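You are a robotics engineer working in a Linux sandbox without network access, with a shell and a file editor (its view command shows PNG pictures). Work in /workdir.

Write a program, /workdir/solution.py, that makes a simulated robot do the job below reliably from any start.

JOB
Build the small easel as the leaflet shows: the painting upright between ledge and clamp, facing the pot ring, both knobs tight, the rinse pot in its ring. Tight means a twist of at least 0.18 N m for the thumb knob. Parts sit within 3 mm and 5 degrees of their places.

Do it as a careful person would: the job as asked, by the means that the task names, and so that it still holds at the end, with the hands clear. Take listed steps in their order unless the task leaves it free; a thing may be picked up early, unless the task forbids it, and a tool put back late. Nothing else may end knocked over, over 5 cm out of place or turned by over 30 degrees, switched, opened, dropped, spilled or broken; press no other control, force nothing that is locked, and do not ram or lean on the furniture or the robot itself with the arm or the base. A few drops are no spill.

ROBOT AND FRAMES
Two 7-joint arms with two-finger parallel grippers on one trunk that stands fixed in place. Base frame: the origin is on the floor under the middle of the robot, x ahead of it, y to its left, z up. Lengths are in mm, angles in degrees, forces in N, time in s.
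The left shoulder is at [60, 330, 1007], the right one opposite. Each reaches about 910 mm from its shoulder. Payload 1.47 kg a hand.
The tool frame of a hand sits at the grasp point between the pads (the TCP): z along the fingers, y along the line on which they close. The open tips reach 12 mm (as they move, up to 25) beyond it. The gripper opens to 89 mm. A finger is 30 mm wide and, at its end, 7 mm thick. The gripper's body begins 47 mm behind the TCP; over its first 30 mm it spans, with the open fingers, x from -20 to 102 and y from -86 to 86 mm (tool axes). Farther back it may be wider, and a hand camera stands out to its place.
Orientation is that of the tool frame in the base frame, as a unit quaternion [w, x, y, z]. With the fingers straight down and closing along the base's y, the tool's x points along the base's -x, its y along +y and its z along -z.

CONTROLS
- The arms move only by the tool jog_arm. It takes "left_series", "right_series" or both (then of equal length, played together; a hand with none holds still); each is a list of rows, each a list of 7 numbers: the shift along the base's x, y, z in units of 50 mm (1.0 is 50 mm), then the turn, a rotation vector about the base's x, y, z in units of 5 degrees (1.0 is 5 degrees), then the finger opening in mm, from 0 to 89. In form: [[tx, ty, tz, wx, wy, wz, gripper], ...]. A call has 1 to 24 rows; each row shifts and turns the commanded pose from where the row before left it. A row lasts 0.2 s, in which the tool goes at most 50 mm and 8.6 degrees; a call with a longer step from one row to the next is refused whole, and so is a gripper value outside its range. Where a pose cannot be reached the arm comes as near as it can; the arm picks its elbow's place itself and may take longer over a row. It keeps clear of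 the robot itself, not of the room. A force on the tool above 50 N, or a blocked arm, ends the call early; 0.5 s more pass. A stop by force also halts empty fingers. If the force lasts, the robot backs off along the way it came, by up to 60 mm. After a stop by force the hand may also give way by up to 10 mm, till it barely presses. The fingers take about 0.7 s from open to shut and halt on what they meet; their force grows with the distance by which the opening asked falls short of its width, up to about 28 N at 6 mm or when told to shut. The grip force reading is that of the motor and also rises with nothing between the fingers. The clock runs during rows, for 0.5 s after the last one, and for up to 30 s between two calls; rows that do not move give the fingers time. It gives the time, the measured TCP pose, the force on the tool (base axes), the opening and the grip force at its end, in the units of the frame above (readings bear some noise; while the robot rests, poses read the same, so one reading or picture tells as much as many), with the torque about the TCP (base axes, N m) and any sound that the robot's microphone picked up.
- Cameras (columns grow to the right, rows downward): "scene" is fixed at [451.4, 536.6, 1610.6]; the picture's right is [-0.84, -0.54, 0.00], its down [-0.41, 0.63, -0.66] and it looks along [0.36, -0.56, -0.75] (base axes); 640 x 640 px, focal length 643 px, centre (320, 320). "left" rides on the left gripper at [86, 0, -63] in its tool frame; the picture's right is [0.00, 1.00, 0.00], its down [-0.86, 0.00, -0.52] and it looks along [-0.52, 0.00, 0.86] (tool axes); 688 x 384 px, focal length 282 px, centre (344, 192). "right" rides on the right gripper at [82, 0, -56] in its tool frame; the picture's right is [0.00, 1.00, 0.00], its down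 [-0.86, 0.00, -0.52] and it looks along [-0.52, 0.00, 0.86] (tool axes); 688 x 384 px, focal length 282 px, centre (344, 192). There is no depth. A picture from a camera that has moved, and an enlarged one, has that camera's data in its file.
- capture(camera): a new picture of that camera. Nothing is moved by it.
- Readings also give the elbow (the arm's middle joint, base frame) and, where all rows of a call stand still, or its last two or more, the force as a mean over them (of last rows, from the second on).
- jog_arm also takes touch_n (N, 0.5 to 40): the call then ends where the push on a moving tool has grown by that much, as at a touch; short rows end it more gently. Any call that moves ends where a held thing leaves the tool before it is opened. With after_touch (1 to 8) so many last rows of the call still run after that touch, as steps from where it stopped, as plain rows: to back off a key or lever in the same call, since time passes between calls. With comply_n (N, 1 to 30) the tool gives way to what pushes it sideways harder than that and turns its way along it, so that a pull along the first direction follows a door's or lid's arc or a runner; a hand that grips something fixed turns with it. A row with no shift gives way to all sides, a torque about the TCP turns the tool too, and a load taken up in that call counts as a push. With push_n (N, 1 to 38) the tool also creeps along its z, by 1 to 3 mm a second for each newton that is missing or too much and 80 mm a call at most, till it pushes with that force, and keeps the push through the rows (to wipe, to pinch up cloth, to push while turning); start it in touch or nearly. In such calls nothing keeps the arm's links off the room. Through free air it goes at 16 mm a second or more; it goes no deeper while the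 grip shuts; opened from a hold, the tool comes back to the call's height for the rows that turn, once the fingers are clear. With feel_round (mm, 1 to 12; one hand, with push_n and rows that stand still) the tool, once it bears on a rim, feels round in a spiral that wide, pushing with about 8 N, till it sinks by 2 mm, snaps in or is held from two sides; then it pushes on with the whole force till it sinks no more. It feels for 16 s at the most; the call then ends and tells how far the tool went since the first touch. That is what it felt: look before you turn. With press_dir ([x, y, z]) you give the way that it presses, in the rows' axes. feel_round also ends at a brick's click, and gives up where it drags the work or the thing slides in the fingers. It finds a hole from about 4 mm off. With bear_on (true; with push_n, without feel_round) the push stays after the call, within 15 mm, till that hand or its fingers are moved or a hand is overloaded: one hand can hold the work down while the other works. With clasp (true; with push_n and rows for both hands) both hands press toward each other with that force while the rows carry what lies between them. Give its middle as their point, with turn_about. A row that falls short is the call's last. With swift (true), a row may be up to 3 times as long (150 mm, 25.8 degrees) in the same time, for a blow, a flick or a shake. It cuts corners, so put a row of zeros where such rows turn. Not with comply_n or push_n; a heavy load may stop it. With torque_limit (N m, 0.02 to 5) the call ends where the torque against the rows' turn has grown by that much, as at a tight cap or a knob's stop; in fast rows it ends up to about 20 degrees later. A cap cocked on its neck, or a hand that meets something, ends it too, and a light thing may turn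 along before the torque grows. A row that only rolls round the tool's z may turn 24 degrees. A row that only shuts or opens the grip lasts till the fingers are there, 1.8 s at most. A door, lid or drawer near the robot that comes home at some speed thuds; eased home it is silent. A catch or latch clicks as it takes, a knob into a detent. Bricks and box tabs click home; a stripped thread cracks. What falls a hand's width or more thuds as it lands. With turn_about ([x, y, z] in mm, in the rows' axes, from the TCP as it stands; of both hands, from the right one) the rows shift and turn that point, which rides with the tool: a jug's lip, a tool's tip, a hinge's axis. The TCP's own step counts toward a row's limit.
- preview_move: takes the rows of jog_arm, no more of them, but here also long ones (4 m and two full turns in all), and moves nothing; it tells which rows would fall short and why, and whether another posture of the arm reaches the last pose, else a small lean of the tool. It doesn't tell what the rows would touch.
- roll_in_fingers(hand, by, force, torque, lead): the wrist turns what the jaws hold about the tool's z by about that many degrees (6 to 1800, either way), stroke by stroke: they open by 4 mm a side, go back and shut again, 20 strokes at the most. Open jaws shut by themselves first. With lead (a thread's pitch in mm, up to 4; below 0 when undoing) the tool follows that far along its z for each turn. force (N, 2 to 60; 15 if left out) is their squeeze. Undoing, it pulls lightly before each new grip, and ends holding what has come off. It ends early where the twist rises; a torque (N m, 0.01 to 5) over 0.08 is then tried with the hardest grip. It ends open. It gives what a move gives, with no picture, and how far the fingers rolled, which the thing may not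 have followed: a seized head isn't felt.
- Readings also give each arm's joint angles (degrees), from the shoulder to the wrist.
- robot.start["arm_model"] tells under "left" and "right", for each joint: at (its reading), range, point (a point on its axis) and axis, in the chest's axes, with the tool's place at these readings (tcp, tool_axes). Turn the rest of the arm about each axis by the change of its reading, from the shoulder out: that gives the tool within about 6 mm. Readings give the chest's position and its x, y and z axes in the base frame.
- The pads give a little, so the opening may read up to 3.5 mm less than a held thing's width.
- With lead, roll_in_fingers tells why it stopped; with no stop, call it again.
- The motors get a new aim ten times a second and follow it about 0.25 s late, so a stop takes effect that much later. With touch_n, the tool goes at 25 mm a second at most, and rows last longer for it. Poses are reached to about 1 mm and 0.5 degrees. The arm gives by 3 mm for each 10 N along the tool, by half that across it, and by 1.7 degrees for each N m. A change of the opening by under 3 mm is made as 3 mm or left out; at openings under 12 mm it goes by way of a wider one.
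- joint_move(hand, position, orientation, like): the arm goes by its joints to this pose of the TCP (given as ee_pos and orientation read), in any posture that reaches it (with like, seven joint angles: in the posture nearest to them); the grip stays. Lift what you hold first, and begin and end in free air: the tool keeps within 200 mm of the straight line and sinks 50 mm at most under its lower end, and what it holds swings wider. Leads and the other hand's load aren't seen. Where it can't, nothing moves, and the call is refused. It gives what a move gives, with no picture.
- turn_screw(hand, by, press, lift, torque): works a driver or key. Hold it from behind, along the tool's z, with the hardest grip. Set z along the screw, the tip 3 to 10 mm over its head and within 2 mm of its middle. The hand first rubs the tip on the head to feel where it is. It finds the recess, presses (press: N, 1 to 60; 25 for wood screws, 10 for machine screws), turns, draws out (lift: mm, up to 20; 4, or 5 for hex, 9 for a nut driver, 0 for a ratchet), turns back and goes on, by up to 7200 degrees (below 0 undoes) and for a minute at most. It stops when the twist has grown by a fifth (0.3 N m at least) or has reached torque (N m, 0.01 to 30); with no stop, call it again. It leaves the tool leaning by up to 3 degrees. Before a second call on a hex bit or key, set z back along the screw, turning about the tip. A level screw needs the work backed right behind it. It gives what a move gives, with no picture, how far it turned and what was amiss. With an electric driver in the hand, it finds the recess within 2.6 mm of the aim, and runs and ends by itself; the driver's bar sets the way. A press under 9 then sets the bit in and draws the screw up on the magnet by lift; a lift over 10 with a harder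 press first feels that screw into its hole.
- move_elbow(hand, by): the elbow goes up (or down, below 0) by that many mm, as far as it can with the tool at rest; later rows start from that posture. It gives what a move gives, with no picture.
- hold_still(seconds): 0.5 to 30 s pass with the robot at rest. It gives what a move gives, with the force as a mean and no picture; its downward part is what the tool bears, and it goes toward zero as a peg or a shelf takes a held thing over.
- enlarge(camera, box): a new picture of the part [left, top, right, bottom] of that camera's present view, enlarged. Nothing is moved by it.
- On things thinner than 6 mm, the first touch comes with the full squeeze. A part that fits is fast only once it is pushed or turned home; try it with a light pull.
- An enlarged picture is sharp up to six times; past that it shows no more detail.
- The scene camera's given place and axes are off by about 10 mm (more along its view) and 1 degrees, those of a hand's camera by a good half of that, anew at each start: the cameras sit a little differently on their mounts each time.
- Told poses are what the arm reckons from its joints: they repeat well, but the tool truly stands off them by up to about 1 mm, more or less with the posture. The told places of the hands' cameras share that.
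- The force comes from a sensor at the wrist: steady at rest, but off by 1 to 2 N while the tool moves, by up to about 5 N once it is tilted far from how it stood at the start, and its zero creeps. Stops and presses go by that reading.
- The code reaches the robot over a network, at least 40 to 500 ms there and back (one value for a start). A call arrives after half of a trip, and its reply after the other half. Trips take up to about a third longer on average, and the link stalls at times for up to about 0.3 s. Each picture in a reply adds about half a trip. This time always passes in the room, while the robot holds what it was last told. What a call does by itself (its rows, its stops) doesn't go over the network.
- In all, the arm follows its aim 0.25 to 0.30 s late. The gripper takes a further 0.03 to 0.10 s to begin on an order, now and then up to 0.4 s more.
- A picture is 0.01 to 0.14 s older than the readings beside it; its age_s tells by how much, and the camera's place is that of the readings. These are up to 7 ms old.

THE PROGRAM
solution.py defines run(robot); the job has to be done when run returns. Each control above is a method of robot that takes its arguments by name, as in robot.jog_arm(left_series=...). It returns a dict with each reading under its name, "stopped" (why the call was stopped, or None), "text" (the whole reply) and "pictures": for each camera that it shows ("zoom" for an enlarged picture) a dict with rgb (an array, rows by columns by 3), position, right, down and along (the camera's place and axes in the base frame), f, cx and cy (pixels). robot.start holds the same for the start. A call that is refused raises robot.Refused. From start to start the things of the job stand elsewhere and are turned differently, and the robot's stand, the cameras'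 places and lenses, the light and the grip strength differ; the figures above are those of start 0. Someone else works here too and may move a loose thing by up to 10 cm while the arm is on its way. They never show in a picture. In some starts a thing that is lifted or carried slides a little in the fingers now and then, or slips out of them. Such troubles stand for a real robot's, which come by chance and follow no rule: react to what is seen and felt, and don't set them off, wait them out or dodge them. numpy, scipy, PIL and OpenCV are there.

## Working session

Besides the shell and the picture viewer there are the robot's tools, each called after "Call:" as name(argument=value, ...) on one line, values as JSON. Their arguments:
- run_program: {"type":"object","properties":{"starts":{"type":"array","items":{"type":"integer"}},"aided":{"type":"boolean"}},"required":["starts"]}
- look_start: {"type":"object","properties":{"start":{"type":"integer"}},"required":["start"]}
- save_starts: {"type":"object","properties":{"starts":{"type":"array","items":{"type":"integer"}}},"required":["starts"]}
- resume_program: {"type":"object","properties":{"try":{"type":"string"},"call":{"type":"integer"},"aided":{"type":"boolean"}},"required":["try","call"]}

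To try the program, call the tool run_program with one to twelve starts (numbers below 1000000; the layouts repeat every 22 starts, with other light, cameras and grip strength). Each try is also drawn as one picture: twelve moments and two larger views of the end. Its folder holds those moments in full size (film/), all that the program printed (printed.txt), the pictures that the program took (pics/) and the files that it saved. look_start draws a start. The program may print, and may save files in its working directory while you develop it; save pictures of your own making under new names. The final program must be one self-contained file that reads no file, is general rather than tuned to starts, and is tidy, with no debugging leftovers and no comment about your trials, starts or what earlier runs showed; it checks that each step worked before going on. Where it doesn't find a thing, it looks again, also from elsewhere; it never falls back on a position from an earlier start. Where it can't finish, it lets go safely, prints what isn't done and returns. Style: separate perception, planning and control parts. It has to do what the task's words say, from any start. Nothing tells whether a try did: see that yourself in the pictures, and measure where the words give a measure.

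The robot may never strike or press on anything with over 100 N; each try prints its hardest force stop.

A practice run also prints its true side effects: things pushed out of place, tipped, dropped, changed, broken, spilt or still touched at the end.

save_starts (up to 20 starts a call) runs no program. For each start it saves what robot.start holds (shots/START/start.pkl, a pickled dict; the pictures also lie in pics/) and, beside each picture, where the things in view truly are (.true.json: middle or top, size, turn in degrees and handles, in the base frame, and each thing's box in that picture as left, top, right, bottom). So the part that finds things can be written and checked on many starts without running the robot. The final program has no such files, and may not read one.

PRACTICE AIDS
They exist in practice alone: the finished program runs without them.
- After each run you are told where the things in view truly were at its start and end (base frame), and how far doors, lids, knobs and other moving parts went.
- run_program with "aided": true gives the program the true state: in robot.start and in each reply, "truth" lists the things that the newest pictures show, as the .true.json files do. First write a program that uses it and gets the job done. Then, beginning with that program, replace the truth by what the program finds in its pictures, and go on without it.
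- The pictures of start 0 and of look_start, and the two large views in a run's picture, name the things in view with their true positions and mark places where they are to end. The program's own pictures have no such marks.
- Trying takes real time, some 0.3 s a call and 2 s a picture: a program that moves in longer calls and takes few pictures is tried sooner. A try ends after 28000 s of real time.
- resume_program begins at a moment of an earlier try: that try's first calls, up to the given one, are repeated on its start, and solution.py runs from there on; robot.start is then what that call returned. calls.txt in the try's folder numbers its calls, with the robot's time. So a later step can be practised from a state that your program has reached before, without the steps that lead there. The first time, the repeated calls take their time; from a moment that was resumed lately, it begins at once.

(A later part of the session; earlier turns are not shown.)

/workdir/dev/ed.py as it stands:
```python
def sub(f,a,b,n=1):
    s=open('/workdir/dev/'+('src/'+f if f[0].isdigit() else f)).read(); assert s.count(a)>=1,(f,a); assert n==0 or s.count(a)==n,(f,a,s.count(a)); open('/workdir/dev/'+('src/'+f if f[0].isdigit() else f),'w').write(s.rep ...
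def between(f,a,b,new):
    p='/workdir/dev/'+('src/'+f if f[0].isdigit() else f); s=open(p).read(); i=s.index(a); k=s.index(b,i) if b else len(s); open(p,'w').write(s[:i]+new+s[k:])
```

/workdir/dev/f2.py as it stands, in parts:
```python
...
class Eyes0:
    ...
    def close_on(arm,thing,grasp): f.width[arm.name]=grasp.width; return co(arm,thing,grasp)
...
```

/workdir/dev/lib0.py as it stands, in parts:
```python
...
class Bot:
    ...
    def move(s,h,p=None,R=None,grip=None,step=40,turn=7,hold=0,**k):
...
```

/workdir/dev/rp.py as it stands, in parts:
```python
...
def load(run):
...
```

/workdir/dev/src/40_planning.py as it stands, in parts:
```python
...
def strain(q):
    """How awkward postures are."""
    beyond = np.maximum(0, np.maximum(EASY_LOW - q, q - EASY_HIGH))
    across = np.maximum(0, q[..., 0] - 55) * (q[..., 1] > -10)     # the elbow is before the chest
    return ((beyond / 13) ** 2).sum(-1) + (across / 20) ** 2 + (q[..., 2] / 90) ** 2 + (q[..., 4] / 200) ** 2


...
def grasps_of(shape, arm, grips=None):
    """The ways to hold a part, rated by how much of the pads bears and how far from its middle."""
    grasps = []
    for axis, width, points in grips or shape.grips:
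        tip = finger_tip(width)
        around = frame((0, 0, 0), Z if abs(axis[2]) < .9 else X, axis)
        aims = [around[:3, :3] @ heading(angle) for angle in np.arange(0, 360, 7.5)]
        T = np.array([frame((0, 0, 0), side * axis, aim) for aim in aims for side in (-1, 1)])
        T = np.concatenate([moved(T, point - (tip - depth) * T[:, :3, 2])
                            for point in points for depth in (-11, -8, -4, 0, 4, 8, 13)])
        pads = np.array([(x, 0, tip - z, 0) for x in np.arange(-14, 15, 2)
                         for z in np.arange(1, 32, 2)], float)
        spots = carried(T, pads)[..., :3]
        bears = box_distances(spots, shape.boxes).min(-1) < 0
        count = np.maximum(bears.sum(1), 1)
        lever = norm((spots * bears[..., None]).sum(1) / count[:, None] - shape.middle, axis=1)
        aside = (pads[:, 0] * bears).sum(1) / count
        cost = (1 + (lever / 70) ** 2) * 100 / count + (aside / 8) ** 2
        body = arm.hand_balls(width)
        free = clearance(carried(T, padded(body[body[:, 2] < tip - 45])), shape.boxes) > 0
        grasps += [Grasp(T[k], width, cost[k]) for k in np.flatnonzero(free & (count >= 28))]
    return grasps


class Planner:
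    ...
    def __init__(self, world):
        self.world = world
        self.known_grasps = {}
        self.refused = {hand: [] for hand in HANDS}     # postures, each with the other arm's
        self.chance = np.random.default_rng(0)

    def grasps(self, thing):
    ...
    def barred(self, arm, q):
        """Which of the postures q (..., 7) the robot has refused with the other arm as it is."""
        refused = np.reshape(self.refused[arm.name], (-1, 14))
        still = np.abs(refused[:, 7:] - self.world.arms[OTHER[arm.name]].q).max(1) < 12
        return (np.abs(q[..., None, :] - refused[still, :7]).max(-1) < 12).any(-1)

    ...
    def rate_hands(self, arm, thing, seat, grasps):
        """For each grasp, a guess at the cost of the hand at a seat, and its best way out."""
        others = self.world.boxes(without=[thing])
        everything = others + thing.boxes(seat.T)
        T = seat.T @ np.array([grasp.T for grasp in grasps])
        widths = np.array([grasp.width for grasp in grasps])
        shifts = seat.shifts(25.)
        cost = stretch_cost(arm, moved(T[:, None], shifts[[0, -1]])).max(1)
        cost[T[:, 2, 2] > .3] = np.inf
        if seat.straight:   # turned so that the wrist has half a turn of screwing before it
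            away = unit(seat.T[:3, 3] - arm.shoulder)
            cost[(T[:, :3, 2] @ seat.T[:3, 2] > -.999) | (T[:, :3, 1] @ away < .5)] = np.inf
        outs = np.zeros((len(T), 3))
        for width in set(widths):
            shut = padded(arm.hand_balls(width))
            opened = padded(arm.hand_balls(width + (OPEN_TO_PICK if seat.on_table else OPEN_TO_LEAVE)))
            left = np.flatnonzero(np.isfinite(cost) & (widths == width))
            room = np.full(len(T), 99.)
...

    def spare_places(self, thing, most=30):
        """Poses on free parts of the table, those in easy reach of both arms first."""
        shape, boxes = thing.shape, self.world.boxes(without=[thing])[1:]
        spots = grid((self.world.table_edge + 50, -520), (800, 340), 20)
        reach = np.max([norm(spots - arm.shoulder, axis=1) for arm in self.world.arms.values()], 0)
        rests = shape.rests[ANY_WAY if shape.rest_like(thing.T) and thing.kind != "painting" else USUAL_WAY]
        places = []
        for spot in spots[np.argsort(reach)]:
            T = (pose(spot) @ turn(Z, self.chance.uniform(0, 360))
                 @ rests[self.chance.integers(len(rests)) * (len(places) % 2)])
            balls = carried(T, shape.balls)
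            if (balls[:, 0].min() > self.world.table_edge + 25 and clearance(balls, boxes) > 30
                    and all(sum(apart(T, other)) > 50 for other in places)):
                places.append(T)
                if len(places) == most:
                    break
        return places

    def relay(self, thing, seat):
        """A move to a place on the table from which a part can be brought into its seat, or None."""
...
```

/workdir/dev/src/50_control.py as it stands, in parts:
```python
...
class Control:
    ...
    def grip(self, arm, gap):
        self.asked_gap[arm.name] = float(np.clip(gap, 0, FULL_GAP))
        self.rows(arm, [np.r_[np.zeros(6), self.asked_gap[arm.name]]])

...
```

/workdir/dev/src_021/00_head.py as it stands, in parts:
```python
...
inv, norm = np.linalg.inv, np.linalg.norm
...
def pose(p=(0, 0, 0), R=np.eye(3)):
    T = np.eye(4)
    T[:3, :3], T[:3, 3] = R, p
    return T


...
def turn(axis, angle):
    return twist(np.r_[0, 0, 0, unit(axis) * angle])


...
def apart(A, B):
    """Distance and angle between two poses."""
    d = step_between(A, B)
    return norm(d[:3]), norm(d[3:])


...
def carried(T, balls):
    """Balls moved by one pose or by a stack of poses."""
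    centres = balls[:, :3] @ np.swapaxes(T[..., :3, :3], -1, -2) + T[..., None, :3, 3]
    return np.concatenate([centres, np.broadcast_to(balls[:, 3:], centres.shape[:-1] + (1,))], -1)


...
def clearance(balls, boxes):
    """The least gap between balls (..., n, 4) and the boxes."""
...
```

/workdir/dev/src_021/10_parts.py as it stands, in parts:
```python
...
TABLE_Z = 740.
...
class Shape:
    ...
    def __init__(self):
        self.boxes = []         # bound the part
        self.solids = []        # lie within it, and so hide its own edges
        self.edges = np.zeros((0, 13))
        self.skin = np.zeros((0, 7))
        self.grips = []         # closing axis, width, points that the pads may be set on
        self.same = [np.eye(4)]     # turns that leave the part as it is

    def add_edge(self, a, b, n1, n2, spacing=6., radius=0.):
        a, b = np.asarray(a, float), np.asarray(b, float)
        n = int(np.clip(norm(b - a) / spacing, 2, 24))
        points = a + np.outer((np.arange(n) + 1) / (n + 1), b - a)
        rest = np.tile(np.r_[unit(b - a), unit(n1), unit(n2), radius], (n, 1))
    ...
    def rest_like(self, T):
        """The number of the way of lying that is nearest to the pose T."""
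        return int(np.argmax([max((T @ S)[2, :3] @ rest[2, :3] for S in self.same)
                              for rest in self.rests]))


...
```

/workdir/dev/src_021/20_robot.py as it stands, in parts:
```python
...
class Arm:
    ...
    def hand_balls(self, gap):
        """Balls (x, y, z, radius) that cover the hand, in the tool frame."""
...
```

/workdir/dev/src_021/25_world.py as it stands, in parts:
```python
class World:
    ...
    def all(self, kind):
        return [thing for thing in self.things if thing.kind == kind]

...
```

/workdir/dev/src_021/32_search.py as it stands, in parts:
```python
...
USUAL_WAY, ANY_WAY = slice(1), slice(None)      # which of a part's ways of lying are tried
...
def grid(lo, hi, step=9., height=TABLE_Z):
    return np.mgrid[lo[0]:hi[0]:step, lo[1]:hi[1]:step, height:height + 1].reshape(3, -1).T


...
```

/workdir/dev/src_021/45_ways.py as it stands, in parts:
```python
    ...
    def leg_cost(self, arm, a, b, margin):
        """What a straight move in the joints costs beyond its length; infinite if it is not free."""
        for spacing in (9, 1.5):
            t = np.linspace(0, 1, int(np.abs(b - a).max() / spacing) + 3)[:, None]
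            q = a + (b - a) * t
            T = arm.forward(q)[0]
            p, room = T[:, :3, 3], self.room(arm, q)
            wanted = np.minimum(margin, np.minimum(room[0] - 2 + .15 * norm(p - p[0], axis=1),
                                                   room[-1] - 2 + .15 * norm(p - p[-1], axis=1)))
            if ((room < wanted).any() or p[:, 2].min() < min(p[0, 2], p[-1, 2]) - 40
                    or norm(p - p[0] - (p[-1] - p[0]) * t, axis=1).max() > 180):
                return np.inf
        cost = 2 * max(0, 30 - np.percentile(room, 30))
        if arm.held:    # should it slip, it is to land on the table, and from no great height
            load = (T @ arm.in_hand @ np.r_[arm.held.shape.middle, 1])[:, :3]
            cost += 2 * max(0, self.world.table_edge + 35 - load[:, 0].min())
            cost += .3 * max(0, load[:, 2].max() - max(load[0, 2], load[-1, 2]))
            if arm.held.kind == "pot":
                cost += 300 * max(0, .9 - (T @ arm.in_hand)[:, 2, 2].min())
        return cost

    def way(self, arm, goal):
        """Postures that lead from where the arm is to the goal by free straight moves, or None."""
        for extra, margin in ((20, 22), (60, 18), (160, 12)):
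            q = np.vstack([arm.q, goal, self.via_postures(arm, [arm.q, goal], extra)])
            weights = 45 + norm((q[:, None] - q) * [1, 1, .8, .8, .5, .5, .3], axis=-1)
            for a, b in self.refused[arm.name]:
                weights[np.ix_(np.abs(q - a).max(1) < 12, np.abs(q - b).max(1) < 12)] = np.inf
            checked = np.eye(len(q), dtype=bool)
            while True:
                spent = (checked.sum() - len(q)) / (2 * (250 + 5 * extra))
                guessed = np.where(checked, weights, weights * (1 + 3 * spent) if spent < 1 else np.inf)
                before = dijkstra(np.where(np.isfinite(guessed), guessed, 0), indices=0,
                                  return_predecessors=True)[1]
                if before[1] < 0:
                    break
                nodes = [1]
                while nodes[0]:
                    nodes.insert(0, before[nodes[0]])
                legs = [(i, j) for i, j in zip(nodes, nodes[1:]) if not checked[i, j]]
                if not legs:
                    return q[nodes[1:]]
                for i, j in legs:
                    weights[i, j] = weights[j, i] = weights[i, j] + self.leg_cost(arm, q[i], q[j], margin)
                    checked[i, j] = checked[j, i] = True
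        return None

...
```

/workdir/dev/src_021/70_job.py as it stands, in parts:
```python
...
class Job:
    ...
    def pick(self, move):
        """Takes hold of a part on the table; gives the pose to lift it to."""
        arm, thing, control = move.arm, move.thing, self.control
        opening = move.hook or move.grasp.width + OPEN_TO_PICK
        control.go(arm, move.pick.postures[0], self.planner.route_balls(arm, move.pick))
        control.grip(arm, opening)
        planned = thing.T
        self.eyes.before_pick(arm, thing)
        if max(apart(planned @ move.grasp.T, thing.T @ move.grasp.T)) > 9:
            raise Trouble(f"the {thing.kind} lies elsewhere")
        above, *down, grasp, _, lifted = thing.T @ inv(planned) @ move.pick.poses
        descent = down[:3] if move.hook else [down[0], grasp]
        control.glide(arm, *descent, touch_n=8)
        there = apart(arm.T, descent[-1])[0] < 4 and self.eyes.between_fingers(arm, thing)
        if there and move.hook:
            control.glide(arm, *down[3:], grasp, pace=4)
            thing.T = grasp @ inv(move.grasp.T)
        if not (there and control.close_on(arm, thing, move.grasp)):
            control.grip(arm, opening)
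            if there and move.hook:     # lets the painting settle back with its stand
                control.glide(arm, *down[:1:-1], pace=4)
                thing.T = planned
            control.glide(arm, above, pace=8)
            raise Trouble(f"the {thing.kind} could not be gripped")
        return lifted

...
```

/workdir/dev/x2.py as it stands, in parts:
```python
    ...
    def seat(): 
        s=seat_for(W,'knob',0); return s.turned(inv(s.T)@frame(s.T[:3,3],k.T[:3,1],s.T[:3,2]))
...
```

```bash
cd /workdir/dev; export OMP_NUM_THREADS=1 OPENBLAS_NUM_THREADS=1
cat > /tmp/e.py <<'EOF'
from ed import *
sub('45_ways.py','''            for a, b in self.refused[arm.name]:
                weights[np.ix_(np.abs(q - a).max(1) < 12, np.abs(q - b).max(1) < 12)] = np.inf
''','')
sub('45_ways.py','''            if ((room < wanted).any() or p[:, 2].min() < min(p[0, 2], p[-1, 2]) - 40
                    or norm(p - p[0] - (p[-1] - p[0]) * t, axis=1).max() > 180):
''','''            if ((room < wanted).any() or p[:, 2].min() < min(p[0, 2], p[-1, 2]) - 40
                    or norm(p - p[0] - (p[-1] - p[0]) * t, axis=1).max() > 180
                    or self.barred(arm, q[np.abs(q - a).max(1) > 15]).any()):
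''')
sub('45_ways.py','''            cost += 2 * max(0, self.world.table_edge + 35 - load[:, 0].min())
            cost += .3 * max(0, load[:, 2].max() - max(load[0, 2], load[-1, 2]))
            if arm.held.kind == "pot":
''','''            outside = np.maximum(0, self.world.table_edge + 60 + (load[:, 2] - TABLE_Z) / 6 - load[:, 0])
            cost += outside.mean() * np.abs(b - a).max() / 15 + outside.max() / 2
            cost += .3 * max(0, load[:, 2].max() - max(load[0, 2], load[-1, 2]))
            cost += 3 * max(0, 10 - q[:, 5].min())
            if arm.held.kind in ("pot", "base"):
''')
sub('40_planning.py','''    return ((beyond / 13) ** 2).sum(-1) + (across / 20) ** 2 + (q[..., 2] / 90) ** 2 + (q[..., 4] / 200) ** 2
''','''    folded = np.clip(15 - q[..., 5], 0, 60)                         # the wrist is bent backward
    return (((beyond / 13) ** 2).sum(-1) + (across / 20) ** 2 + (folded / 40) ** 2
            + (q[..., 2] / 90) ** 2 + (q[..., 4] / 200) ** 2)
''')
sub('40_planning.py','''        body = arm.hand_balls(width)
        free = ''','''        if shape.round:     # the pads have to bear across the part's axis
            inner = (np.abs(pads[:, 0]) < 11) & (pads[:, 2] < tip - 4)
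            count *= (bears & inner & (norm(spots[..., :2], axis=-1) < 1.5)).any(1)
        body = arm.hand_balls(width)
        free = ''')
sub('10_parts.py','''        self.same = [np.eye(4)]     # turns that leave the part as it is
''','''        self.same = [np.eye(4)]     # turns that leave the part as it is

    @property
    def round(self):
        return len(self.same) > 8
''')
EOF
python3 /tmp/e.py; cat ed.py; grep -n '"knob", "pot"' src/*.py; cat f2.py
```

```text
def sub(f,a,b,n=1):
    s=open('/workdir/dev/'+('src/'+f if f[0].isdigit() else f)).read(); assert s.count(a)>=1,(f,a); assert n==0 or s.count(a)==n,(f,a,s.count(a)); open('/workdir/dev/'+('src/'+f if f[0].isdigit() else f),'w').write(s.replace(a,b))
def between(f,a,b,new):
    p='/workdir/dev/'+('src/'+f if f[0].isdigit() else f); s=open(p).read(); i=s.index(a); k=s.index(b,i) if b else len(s); open(p,'w').write(s[:i]+new+s[k:])
src/60_eyes.py:149:        if thing.kind in ("knob", "pot"):
src/70_job.py:240:        return norm(off[:3]) < 3 and norm(off[3:5 if kind in ("knob", "pot") else 6]) < 5
# job logic on the kinematic fake, vision stubbed
import sys; from fake import *
import traceback,os
class Eyes0:
    def __init__(s,c,n): s.world=c.world; s.n=n
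    def survey(s):
        s.world.things=world_of(s.n).things+[Thing('leaflet',shift(865,200,740)@turn(Z,-90))]; s.world.unseen=[]; s.world.one('base').place=0
    def inspect(s,t): return []
    def __getattr__(s,k): return lambda *a,**kw: True
def main(n):
    f=Fake(n); f.roll_in_fingers=lambda **k: f.reply(stopped='twist',**{'fingers rolled':2200}); j=Job(f); j.feel_for_stud=lambda arm,seat: j.lower(arm,seat)<5; j.work_down=lambda *a:None; j.eyes=Eyes0(j.control,n); out=[]
    co=j.control.close_on; rel=j.control.release
    def close_on(arm,thing,grasp): f.width[arm.name]=grasp.width; return co(arm,thing,grasp)
    def release(arm,gap): f.width[arm.name]=0; return rel(arm,gap)
    j.control.close_on=close_on; j.control.release=release
    pk=j.pick
    def pick(m):
        out.append('%s%s%s:%s%.0f'%(m.thing.kind[:3],'>' if m.seat.on_table else '','^%.0f'%np.degrees(np.arccos(unit(m.pick.poses[-1][:3,3]-m.pick.poses[-3][:3,3])[2])) if m.hook else '',m.arm.name[0],m.cost)); return pk(m)
    rl=j.planner.relay
    def relay(thing,seat):
        t=time.time(); m=rl(thing,seat); out.append('[relay %s %.0fs]'%(thing.kind,time.time()-t))
        if not m:
            P=j.planner; print('NO RELAY',n,thing.kind,thing.middle,j.world.one('base').T[:2,3],yaw_of(j.world.one('base').T[:,0]),{a.name:(len(P.options(a,thing,Seat(thing.T),P.grasps(thing))),len(P.options(a,thing,seat,P.grasps(thing)))) for a in j.world.arms.values()}); raise KeyError
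        return m
    j.planner.relay=relay
    wy=j.planner.way
    def way(arm,goal):
        t=time.time(); r=wy(arm,goal)
        if r is None:
            print('NOWAY',n,arm.name,arm.held and arm.held.kind,arm.q,goal,arm.T[:3,3],arm.T[:3,2],arm.forward(goal)[0][:3,3],j.planner.room(arm,np.array([arm.q,goal])),'%.0fs'%(time.time()-t))
            pickle.dump((j.world,arm.name,goal),open(f'/tmp/noway{n}.pkl','wb'))
        return r
    j.planner.way=way
    lv=j.leave
    def leave(m,number,travel=0):
        if m.thing.kind=='knob': out.append('J7=%.0f'%(m.arm.q[6]*m.arm.sense))
        lv(m,number,travel)
        if 'adj' in os.environ: out.append('adj+' if j.planner.adjusting(m.thing,seat_for(j.world,m.thing.kind,number)) else 'ADJ-')
    j.leave=leave
    nd=j.planner.nudging
    def nudging(*a):
        r=nd(*a); out.append('n:%s%.1f'%(r[0].name[0],r[1].cost) if r else 'NUDGE-'); return r
    j.planner.nudging=nudging
    def all_nudges():
        s=seat_for(j.world,'painting',0)
        for side in(1,-1): j.nudge(s,(side*90,0,60),-side*X,(40,55,70),0,6)
        j.nudge(s,(0,-7,100),Y,(25,40,55),2.5,2.5); j.nudge(seat_for(j.world,'clamp',0),(0,-31.7,20),Y-Z,(0,),3,4); return True
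    j.look_over=all_nudges
    j.pick=pick; t=time.time()
    try: j.run()
    except KeyError: pass
    except Exception: print(traceback.format_exc()[-900:])
    print(n,j.world.one('base').T[:2,3],round(yaw_of(j.world.one('base').T[:,0])),*out,'calls',f.n,'sim %.0f real %.0f'%(f.t,time.time()-t),flush=True)
for n in map(int,sys.argv[1:]): main(n)Traceback (most recent call last):
  File "/tmp/e.py", line 1, in <module>
    from ed import *
ModuleNotFoundError: No module named 'ed'
```

```bash
cd /workdir/dev; export OMP_NUM_THREADS=1 OPENBLAS_NUM_THREADS=1
cat >> /tmp/e.py <<'EOF'
sub('60_eyes.py','if thing.kind in ("knob", "pot"):','if thing.shape.round:')
sub('70_job.py','5 if kind in ("knob", "pot") else 6','5 if thing.shape.round else 6')
between('40_planning.py','    def spare_places(','    def relay(','''    def spare_places(self, thing, most=30):
        """Poses on free parts of the table, those in easy reach of both arms and off its edge first."""
        shape, boxes = thing.shape, self.world.boxes(without=[thing])[1:]
        spots = grid((self.world.table_edge + 50, -520), (800, 340), 20)
        reach = np.max([norm(spots - arm.shoulder, axis=1) for arm in self.world.arms.values()], 0)
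        rests = shape.rests[ANY_WAY if shape.rest_like(thing.T) and thing.kind != "painting" else USUAL_WAY]
        places = []
        for spot in spots[np.argsort(reach + np.maximum(0, self.world.table_edge + 110 - spots[:, 0]))]:
            T = (pose(spot) @ turn(Z, self.chance.uniform(0, 360))
                 @ rests[self.chance.integers(len(rests)) * (len(places) % 2)])
            balls = carried(T, shape.balls)
            if (balls[:, 0].min() > self.world.table_edge + 25 and clearance(balls, boxes) > 30
                    and all(sum(apart(T, other)) > 50 for other in places)):
                places.append(T)
                if len(places) == most:
                    break
        return places

''')
EOF
PYTHONPATH=. python3 /tmp/e.py; ./build.sh dbg.py; (python3 f2.py 0 1 2 3 4 5 6 7 8 9 > /tmp/fa.txt 2>&1 &  python3 f2.py 10 11 12 13 14 15 16 17 18 19 > /tmp/fb.txt 2>&1; wait); cat /tmp/fa.txt /tmp/fb.txt | cut -c1-330
```

```text
2560 ../solution.py
The easel is built.
0 [605. -74.] 25 bas>:l5 mas:l2 mas:r2 spa:l2 spa:l3 led:l5 pai^30:r8 cla:r1 rai:r2 kno:l1 J7=-52 kno:l1 J7=-60 [relay pot 5s] pot>:l1 pot:r2 n:l1.2 n:l1.1 n:r0.9 n:r0.9 calls 215 sim 377 real 27
The easel is built.
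1 [ 605. -116.] 30 bas>:r1 mas:l2 mas:r2 spa:l2 spa:r2 led:l5 pai^14:r4 cla:r1 rai:r2 kno:l2 J7=-60 [relay knob 1s] kno>:l2 kno:l2 J7=-70 [relay pot 6s] pot>:l1 pot:r1 n:l1.2 n:r1.0 n:r0.9 n:r0.9 calls 232 sim 402 real 33
The easel is built.
2 [ 605. -104.] 30 bas>:l2 mas:l2 mas:r2 spa:l2 spa:r2 led:l5 pai^18:r5 cla:r1 rai:r2 kno:l2 J7=-60 kno:l1 J7=-70 [relay pot 3s] pot>:l1 pot:r2 n:l1.2 n:r1.0 n:r0.9 n:r0.9 calls 218 sim 383 real 24
The easel is built.
3 [ 605. -104.] 25 bas>:r2 mas:l2 mas:r2 spa:l2 spa:r2 led:l5 pai^14:r4 cla:r1 rai:r2 kno:l2 J7=-52 kno:l1 J7=-62 [relay pot 3s] pot>:l1 pot:r2 n:l1.2 n:l1.1 n:r0.9 n:r0.9 calls 218 sim 384 real 24
The easel is built.
4 [ 605. -104.] 20 bas>:r1 mas:r2 mas:l3 spa:l2 spa:r2 led:l5 pai^26:r7 cla:r1 rai:r2 kno:l3 J7=-47 kno:l3 J7=-55 pot:r5 n:l1.5 n:l1.1 n:r0.9 n:r0.9 calls 200 sim 354 real 25
The easel is built.
5 [605. -92.] 30 bas>:r1 mas:l2 mas:r2 spa:l2 spa:r2 led:l5 pai^10:r4 cla:r1 rai:r2 kno:l1 J7=-57 kno:l1 J7=-67 [relay pot 4s] pot>:l1 pot:r1 n:l1.2 n:r1.0 n:r0.9 n:r0.9 calls 218 sim 379 real 31
The easel is built.
6 [605. -92.] 25 bas>:r2 mas:r2 mas:l5 spa:l2 spa:r2 led:l5 pai:r7 cla:r1 rai:r2 kno:l2 J7=-52 kno:l5 J7=-60 [relay pot 5s] pot>:l1 pot:r2 n:l1.2 n:l1.1 n:r0.9 n:r0.9 calls 219 sim 384 real 25
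The easel is built.
7 [605. -86.] 20 bas>:r1 mas:r2 mas:l3 spa:l2 spa:l2 led:l5 pai^18:r5 cla:r1 rai:r2 kno:l2 J7=-137 kno:l1 J7=-55 [relay pot 4s] pot>:l1 pot:r4 n:l1.4 n:l1.1 n:r0.9 n:r0.9 calls 217 sim 375 real 32
The easel is built.
8 [605. -92.] 25 bas>:l2 mas:l2 mas:r2 spa:l2 spa:l2 led:l5 pai:r10 cla:r1 rai:r2 kno:l2 J7=-52 kno:l1 J7=-63 [relay pot 4s] pot>:l1 pot:r1 n:l1.2 n:l1.1 n:r0.9 n:r0.9 calls 217 sim 377 real 25
The easel is built.
9 [605. -98.] 30 bas>:l1 mas:l2 mas:r2 spa:l2 spa:r2 led:l5 pai^14:r4 cla:r1 rai:r2 kno:l1 J7=-57 kno:l2 J7=-45 [relay pot 5s] pot>:l1 pot:r2 n:l1.2 n:r1.1 n:r0.9 n:r0.9 calls 217 sim 377 real 30
The easel is built.
10 [605. -86.] 20 bas>:r1 mas:r2 mas:l3 spa:l2 spa:l2 led:l5 pai:r6 cla:r1 rai:r2 kno:l2 J7=-47 kno:l1 J7=-55 [relay pot 5s] pot>:l1 pot:r2 n:l1.4 n:l1.1 n:r0.9 n:r0.9 calls 213 sim 369 real 27
The easel is built.
11 [605. -86.] 25 bas>:l3 mas:r2 mas:l5 spa:l2 spa:r2 led:l6 pai^30:r8 cla:r1 rai:r2 kno:l2 J7=-52 kno:l1 J7=-60 [relay pot 5s] pot>:l1 pot:r2 n:l1.2 n:l1.1 n:r0.9 n:r0.9 calls 219 sim 386 real 28
The easel is built.
12 [605. -86.] 25 bas>:r3 bas>:r1 mas:l2 mas:r2 spa:l2 spa:r2 led:l5 pai:r7 cla:r1 rai:r2 kno:l2 J7=-52 kno:l1 J7=-60 [relay pot 3s] pot>:l1 pot:r3 n:l1.2 n:l1.1 n:r0.9 n:r0.9 calls 221 sim 385 real 23
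The easel is built.
13 [595. -98.] 25 bas>:r2 mas:r2 mas:l3 spa:l2 spa:r2 led:l5 pai:r8 cla:r1 rai:r2 kno:l2 J7=-55 [relay knob 1s] kno>:l3 kno:l2 J7=-107 [relay pot 3s] pot>:l1 pot:r2 n:l1.2 n:l1.1 n:r0.9 n:r0.9 calls 236 sim 416 real 24
The easel is built.
14 [605. -98.] 25 bas>:r3 bas>:r2 mas:l2 mas:r2 spa:l2 spa:r2 led:l5 pai^22:r6 cla:r1 rai:r2 kno:l2 J7=-52 kno:l1 J7=-63 [relay pot 5s] pot>:l1 pot:r3 n:l1.2 n:l1.1 n:r0.9 n:r0.9 calls 225 sim 396 real 30
NOWAY 15 right None [ -44.1   10.    12.3  126.9   75.7  107.1 -137.5] [ 47.8  75.8 -14.9  41.1 -75.7  23.9 102.5] [ 485.3 -302.8 1056.1] [0.2 1.  0.1] [732.1 217.9 839.8] [62.2 20.6] 1s
The easel is built.
15 [605. -92.] 20 bas>:r1 mas:r2 mas:l3 spa:l2 spa:r2 led:l5 pai:r6 cla:r1 rai:r2 kno:l2 J7=-47 kno:l1 J7=-55 pot:r6 n:l1.5 n:l1.1 n:r0.9 n:r0.9 calls 206 sim 364 real 22
The easel is built.
16 [605. -80.] 25 bas>:r1 mas:l2 mas:r2 spa:l2 spa:l2 led:l5 pai^26:r7 cla:r1 rai:r2 kno:l2 J7=-50 kno:l1 J7=-37 [relay pot 5s] pot>:l1 pot:r3 n:l1.2 n:l1.1 n:r0.9 n:r0.9 calls 213 sim 374 real 26
The easel is built.
17 [ 605. -110.] 25 bas>:l3 mas:l2 mas:r2 spa:l2 spa:l2 led:l5 pai^22:r6 cla:r1 rai:r2 kno:l2 J7=-55 kno:l1 J7=-65 [relay pot 5s] pot>:l1 pot:r2 n:l1.2 n:l1.1 n:r0.9 n:r0.9 calls 221 sim 386 real 28
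The easel is built.
18 [605. -80.] 25 bas>:r2 mas:l2 mas:r2 spa:l2 spa:r2 led:l5 pai^26:r7 cla:r1 rai:r2 kno:l2 J7=-52 kno:l1 J7=-60 [relay pot 5s] pot>:l1 pot:r1 n:l1.2 n:l1.1 n:r0.9 n:r0.9 calls 221 sim 388 real 27
The easel is built.
19 [ 605. -104.] 30 bas>:r1 mas:l2 mas:r2 spa:l2 spa:r2 led:l5 pai:r12 cla:r1 rai:r2 kno:l2 J7=-60 kno:l1 J7=-70 [relay pot 4s] pot>:l1 pot:r1 n:l1.2 n:r1.0 n:r0.9 n:r0.9 calls 214 sim 375 real 23
```

```bash
cd /workdir/dev; export OMP_NUM_THREADS=1 OPENBLAS_NUM_THREADS=1
cat > /tmp/e.py <<'EOF'
from ed import *
sub('40_planning.py','''        self.chance = np.random.default_rng(0)
''','''        self.missed = []                                # tool poses at which a grip failed
        self.chance = np.random.default_rng(0)
''')
sub('40_planning.py','''        cost[T[:, 2, 2] > .3] = np.inf
''','''        misses = sum((norm(T[:, :3, 3] - M[:3, 3], axis=1) < 12) & (T[:, :3, 2] @ M[:3, 2] > .97)
                     for M in self.missed) * seat.on_table
        cost = np.where((T[:, 2, 2] > .3) | (misses > 1), np.inf, cost + 2 * misses)
''')
sub('70_job.py','''        if not (there and control.close_on(arm, thing, move.grasp)):
            control.grip(arm, opening)
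''','''        if not (there and control.close_on(arm, thing, move.grasp)):
            self.planner.missed.append(grasp)
            control.grip(arm, opening)
''')
EOF
PYTHONPATH=. python3 /tmp/e.py; ./build.sh dbg.py; python3 f2.py 4 15 | cut -c1-300; cat src/30_perception.py
```

```text
2564 ../solution.py
The easel is built.
4 [ 605. -104.] 20 bas>:r1 mas:r2 mas:l3 spa:l2 spa:r2 led:l5 pai^26:r7 cla:r1 rai:r2 kno:l3 J7=-47 kno:l3 J7=-55 pot:r5 n:l1.5 n:l1.1 n:r0.9 n:r0.9 calls 200 sim 354 real 22
NOWAY 15 right None [ -44.1   10.    12.3  126.9   75.7  107.1 -137.5] [ 47.8  75.8 -14.9  41.1 -75.7  23.9 102.5] [ 485.3 -302.8 1056.1] [0.2 1.  0.1] [732.1 217.9 839.8] [62.2 20.6] 1s
The easel is built.
15 [605. -92.] 20 bas>:r1 mas:r2 mas:l3 spa:l2 spa:r2 led:l5 pai:r6 cla:r1 rai:r2 kno:l2 J7=-47 kno:l1 J7=-55 pot:r6 n:l1.5 n:l1.1 n:r0.9 n:r0.9 calls 206 sim 364 real 23
# ======================================================================================
# Perception: part models are matched to the edges and colours in the pictures
# ======================================================================================
class Freedom:
    """An unknown small shift and turn, with the size that each of its six parts may have."""

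    def __init__(self, *sizes):
        self.sizes, self.x = np.maximum(sizes, 1e-3), np.zeros(6)


class Posed:
    """A pose that rides on freedoms; each acts in the axes of the frame given with it."""

    def __init__(self, T, *links):
        self.first, self.links = T, list(links)

    @property
    def T(self):
        T = self.first
        for freedom, F in self.links:
            T = F @ twist(freedom.x) @ inv(F) @ T
        return T


class Model(Posed):
    """A thing whose pose is being fitted."""

    def __init__(self, thing, *links):
        super().__init__(thing.T, *links)
        self.thing, self.shape = thing, thing.shape


def on_table(thing, shift_size, turn_size):
    """A model that may slide and turn on the table."""
    return Model(thing, (Freedom(shift_size, shift_size, .3, .2, .2, turn_size), pose(thing.middle)))


def camera_pose(picture):
    u, _, vt = np.linalg.svd(np.array([picture["right"], picture["down"], picture["along"]]).T)
    return pose(picture["position"], u @ vt)


class View(Posed):
    """A picture, its camera's pose, and what of the robot was in the way."""

    def __init__(self, picture, camera, world):
        self.camera, self.told = camera, camera_pose(picture)
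        super().__init__(self.told @ world.lens_errors[camera])
        self.rgb = np.asarray(picture["rgb"], np.float32)
        self.size = np.array(self.rgb.shape[1::-1])
        self.f, self.centre = picture["f"], np.array([picture["cx"], picture["cy"]]) - .5
        self.image = cv2.GaussianBlur(np.sqrt(self.rgb + 8), (0, 0), .8)
        self.boxes, self.balls = world.robot_screens(camera)
        self.table_colour = world.table_colours.get(camera)
        self.depth = max(self.told[2, 3] - TABLE_Z, 200)    # of what is looked at
        self.maps = {}

    def project(self, points):
        """Pixels of points in the base frame, and their depths."""
        T = self.T
        local = (points - T[:3, 3]) @ T[:3, :3]
        depth = np.maximum(local[..., 2], 1.)
        return local[..., :2] / depth[..., None] * self.f + self.centre, depth

    def shows(self, points, border=3):
        pixels, depth = self.project(points)
        return (depth > 20) & ((pixels > border) & (pixels < self.size - 1 - border)).all(-1)

    def read(self, maps, layer, pixels):
        u, v = np.moveaxis(np.clip(pixels + .5, 0, self.size - 1).astype(int), -1, 0)
        return maps[layer, v, u]

    def measure_table(self):
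        """The table's colour in this picture, or None if it shows too little of it."""
        points = np.mgrid[500:900:8, -550:450:8, TABLE_Z:TABLE_Z + 1].reshape(3, -1).T
        points = points[self.shows(points)]
        points = points[~hidden(points, self.T[:3, 3], self.boxes, self.balls)]
        if len(points) < 900:
            return None
        colours = self.read(self.rgb[None], 0, self.project(points)[0])
        level = colours.sum(1)
        return np.median(colours[level > np.percentile(level, 25)], 0)

    def tints(self):
        ratio = np.log((cv2.GaussianBlur(self.rgb, (0, 0), 1.2) / self.table_colour) + .06) - .06
        return ratio @ np.array([[1 / 3, 1, 0], [1 / 3, -1, -1], [1 / 3, 0, 1]], np.float32)

    def paint_maps(self):
        """For each paint, how well each pixel goes with it."""
        if "paint" not in self.maps:
            tints = self.tints()
            misfit = np.array([(((tints - mean) / spread) ** 2).sum(-1)
                               for mean, spread in PAINTS.values()], np.float32)
            likely = (1 + misfit / 6) ** -3
            likely /= likely[:-2].max(0) + .01      # linen and brass rule no other paint out
            self.maps["paint"] = np.minimum(likely, 1).astype(np.float16)
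        return self.maps["paint"]

    def edge_maps(self, slack):
        """For eight directions, how strong (0 to 255) an edge lies within `slack` of each pixel."""
        if "edges" not in self.maps:
            gx, gy = (cv2.Sobel(self.image, cv2.CV_32F, k, 1 - k, scale=1 / 8) for k in (1, 0))
            xx, xy, yy = (gx * gx).sum(-1), (gx * gy).sum(-1), (gy * gy).sum(-1)
            strength = np.clip((np.sqrt(xx + yy) - .06) / .25, 0, 1)
            across = np.arctan2(2 * xy, xx - yy)
            self.maps["edges"] = [(255 * strength * np.maximum(0, -np.cos(across - k * np.pi / 4)) ** 2)
                                  .astype(np.uint8) for k in range(8)]
        slack = min((1, 2, 3, 5, 8, 13), key=lambda size: abs(size - slack))
        if slack not in self.maps:
            disc = cv2.getStructuringElement(cv2.MORPH_ELLIPSE, (slack // 2 * 2 + 1,) * 2)
            self.maps[slack] = np.array([cv2.GaussianBlur(cv2.dilate(m, disc), (0, 0), slack / 2)
                                         for m in self.maps["edges"]])
        return self.maps[slack]

    def is_free(self, pixels):
        """Which pixels lie in the picture and are not taken up by the robot."""
        if "free" not in self.maps:
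            v, u = np.mgrid[2:self.size[1]:4, 2:self.size[0]:4]
            rays = np.c_[(np.c_[u.ravel(), v.ravel()] - self.centre) / self.f, np.ones(u.size)]
            T = self.T
            far = T[:3, 3] + unit(rays) @ T[:3, :3].T * self.depth
            free = ~hidden(far, T[:3, 3], self.boxes, self.balls).reshape(u.shape)
            free = cv2.erode(free.astype(np.uint8), np.ones((3, 3), np.uint8))
            free = cv2.resize(free, tuple(self.size), interpolation=cv2.INTER_NEAREST) > 0
            self.maps["free"] = np.pad(free[2:-2, 2:-2], 2)[None]
        return self.read(self.maps["free"], 0, pixels)


def outline(edges, T, eye):
    """Edge samples for poses (..., 4, 4): their points and tangents, and which face the eye."""
    R = np.swapaxes(T[..., :3, :3], -1, -2)
    to_eye = unit(((eye - T[..., None, :3, 3]) @ T[..., :3, :3]) - edges[:, :3])
    facing = np.maximum((edges[:, 6:9] * to_eye).sum(-1), (edges[:, 9:12] * to_eye).sum(-1)) > .12
    points = edges[:, :3] + edges[:, 12:] * unit(to_eye[..., (1, 0, 2)] * [-1, 1, 0])
    return points @ R + T[..., None, :3, 3], edges[:, 3:6] @ R, facing | (edges[:, 12] != 0)


def solids_of(shape, T):
    return [(T @ B, half) for B, half in shape.solids]


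def in_sight(view, shape, T, screens):
    """Which edge samples of a shape at the pose T the view shows."""
    eye = view.T[:3, 3]
    points, _, seen = outline(shape.edges, T, eye)
    seen &= view.shows(points)
    seen[seen] = ~hidden(points[seen], eye, view.boxes + screens + solids_of(shape, T), view.balls)
    return seen


def find_edges(view, points, tangents, reach):
    """Looks across each sample for an edge within `reach` mm.

    Gives the direction looked in, how many pixels off the edge lies, and how clear it is.
    """
    pixels, depth = view.project(points)
    along = unit(view.project(points + tangents)[0] - pixels)
    across = along[:, ::-1] * [-1, 1]
    span = np.clip(reach * view.f / depth, 2, 40)[:, None]
    steps = np.arange(-int(span.max()) - 2, int(span.max()) + 2.1, .5)
    profile = 0
    for k in (-2, 0, 2):
        at = pixels[:, None] + across[:, None] * steps[:, None] + k * along[:, None]
        profile += cv2.remap(view.image, at.astype(np.float32), None, cv2.INTER_LINEAR,
                             borderMode=cv2.BORDER_REPLICATE) / 3
    slope, steps = norm(profile[:, 2:] - profile[:, :-2], axis=2), steps[1:-1]
    inner = slope[:, 1:-1]
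    peaks = (inner >= slope[:, :-2]) & (inner > slope[:, 2:]) & (np.abs(steps[1:-1]) <= span)
    merit = peaks * np.minimum(inner, 1.2) * np.exp(-.85 * (steps[1:-1] / span) ** 2)
    k, row = merit.argmax(1) + 1, np.arange(len(points))
    a, b, c = slope[row, k - 1], slope[row, k], slope[row, k + 1]
    off = steps[k] + np.clip(.25 * (a - c) / np.minimum(a - 2 * b + c, -1e-6), -.5, .5)
    return across, off, np.clip((b - .12) / .3, 0, 1) * (merit.max(1) > 0)


def fit(views, models, screens=(), reaches=(4, 2.5, 1.5, 1, .8)):
    """Adjusts the freedoms of views and models till the models' edges lie on the pictures' edges.

    Each model gets `seen`, the number of its samples in sight, and `support`, the share of them
    that have an edge; each freedom gets `doubt`, what is left of its sizes.
    """
    freedoms = list({id(f): f for item in [*views, *models] for f, _ in item.links}.values())
    column = {id(f): slice(6 * k, 6 * k + 6) for k, f in enumerate(freedoms)}
    stiffness = np.concatenate([f.sizes for f in freedoms]) ** -2.
    for reach in reaches:
        poses, rows = [model.T for model in models], []
        for model, T in zip(models, poses):
            others = list(screens) + [b for m, P in zip(models, poses) if m is not model
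                                      for b in solids_of(m.shape, P)]
            model.seen = model.support = 0
            for view in views:
                seen, C = in_sight(view, model.shape, T, others), view.T
                if not seen.any():
                    continue
                points, tangents, _ = outline(model.shape.edges[seen], T, C[:3, 3])
                across, off, clear = find_edges(view, points, tangents, reach)
                pixels, depth = view.project(points)
                pull = np.c_[across, -(across * (pixels - view.centre)).sum(1) / view.f] @ C[:3, :3].T
                scale = depth / view.f      # mm to a pixel
                J = np.zeros((len(points), len(stiffness)))
                for sign, links in ((1, model.links), (-1, view.links)):
                    for freedom, F in links:
                        lever = np.radians(np.cross(points - F[:3, 3], pull))
                        J[:, column[id(freedom)]] += sign * np.c_[pull @ F[:3, :3], lever @ F[:3, :3]]
                noise = np.hypot(.25, .4 * scale)
                rows.append(np.c_[J, off * scale, clear, noise])
                model.seen += len(points)
                model.support += (clear * (np.abs(off * scale) < 2.2 * noise)).sum()
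            model.support /= max(model.seen, 1)
        if not rows:
            rows = [np.ones((1, len(stiffness) + 3)) * np.r_[0 * stiffness, 0, 0, 1]]
        rows = np.concatenate(rows)
        J, (off, clear, noise) = rows[:, :-3], rows[:, -3:].T
        x, step = np.concatenate([f.x for f in freedoms]), np.zeros(len(stiffness))
        for _ in range(6):
            width = np.maximum(noise, reach / 4)
            weight = clear / (1 + ((off - J @ step) / width) ** 2) / (6 * noise ** 2)
            information = J.T @ (J * weight[:, None]) + np.diag(stiffness)
            step = np.linalg.solve(information, J.T @ (weight * off) - stiffness * x)
        doubt = np.sqrt(np.diag(np.linalg.inv(information)))
        for freedom in freedoms:
            freedom.x = freedom.x + step[column[id(freedom)]]
            freedom.doubt = doubt[column[id(freedom)]]
```

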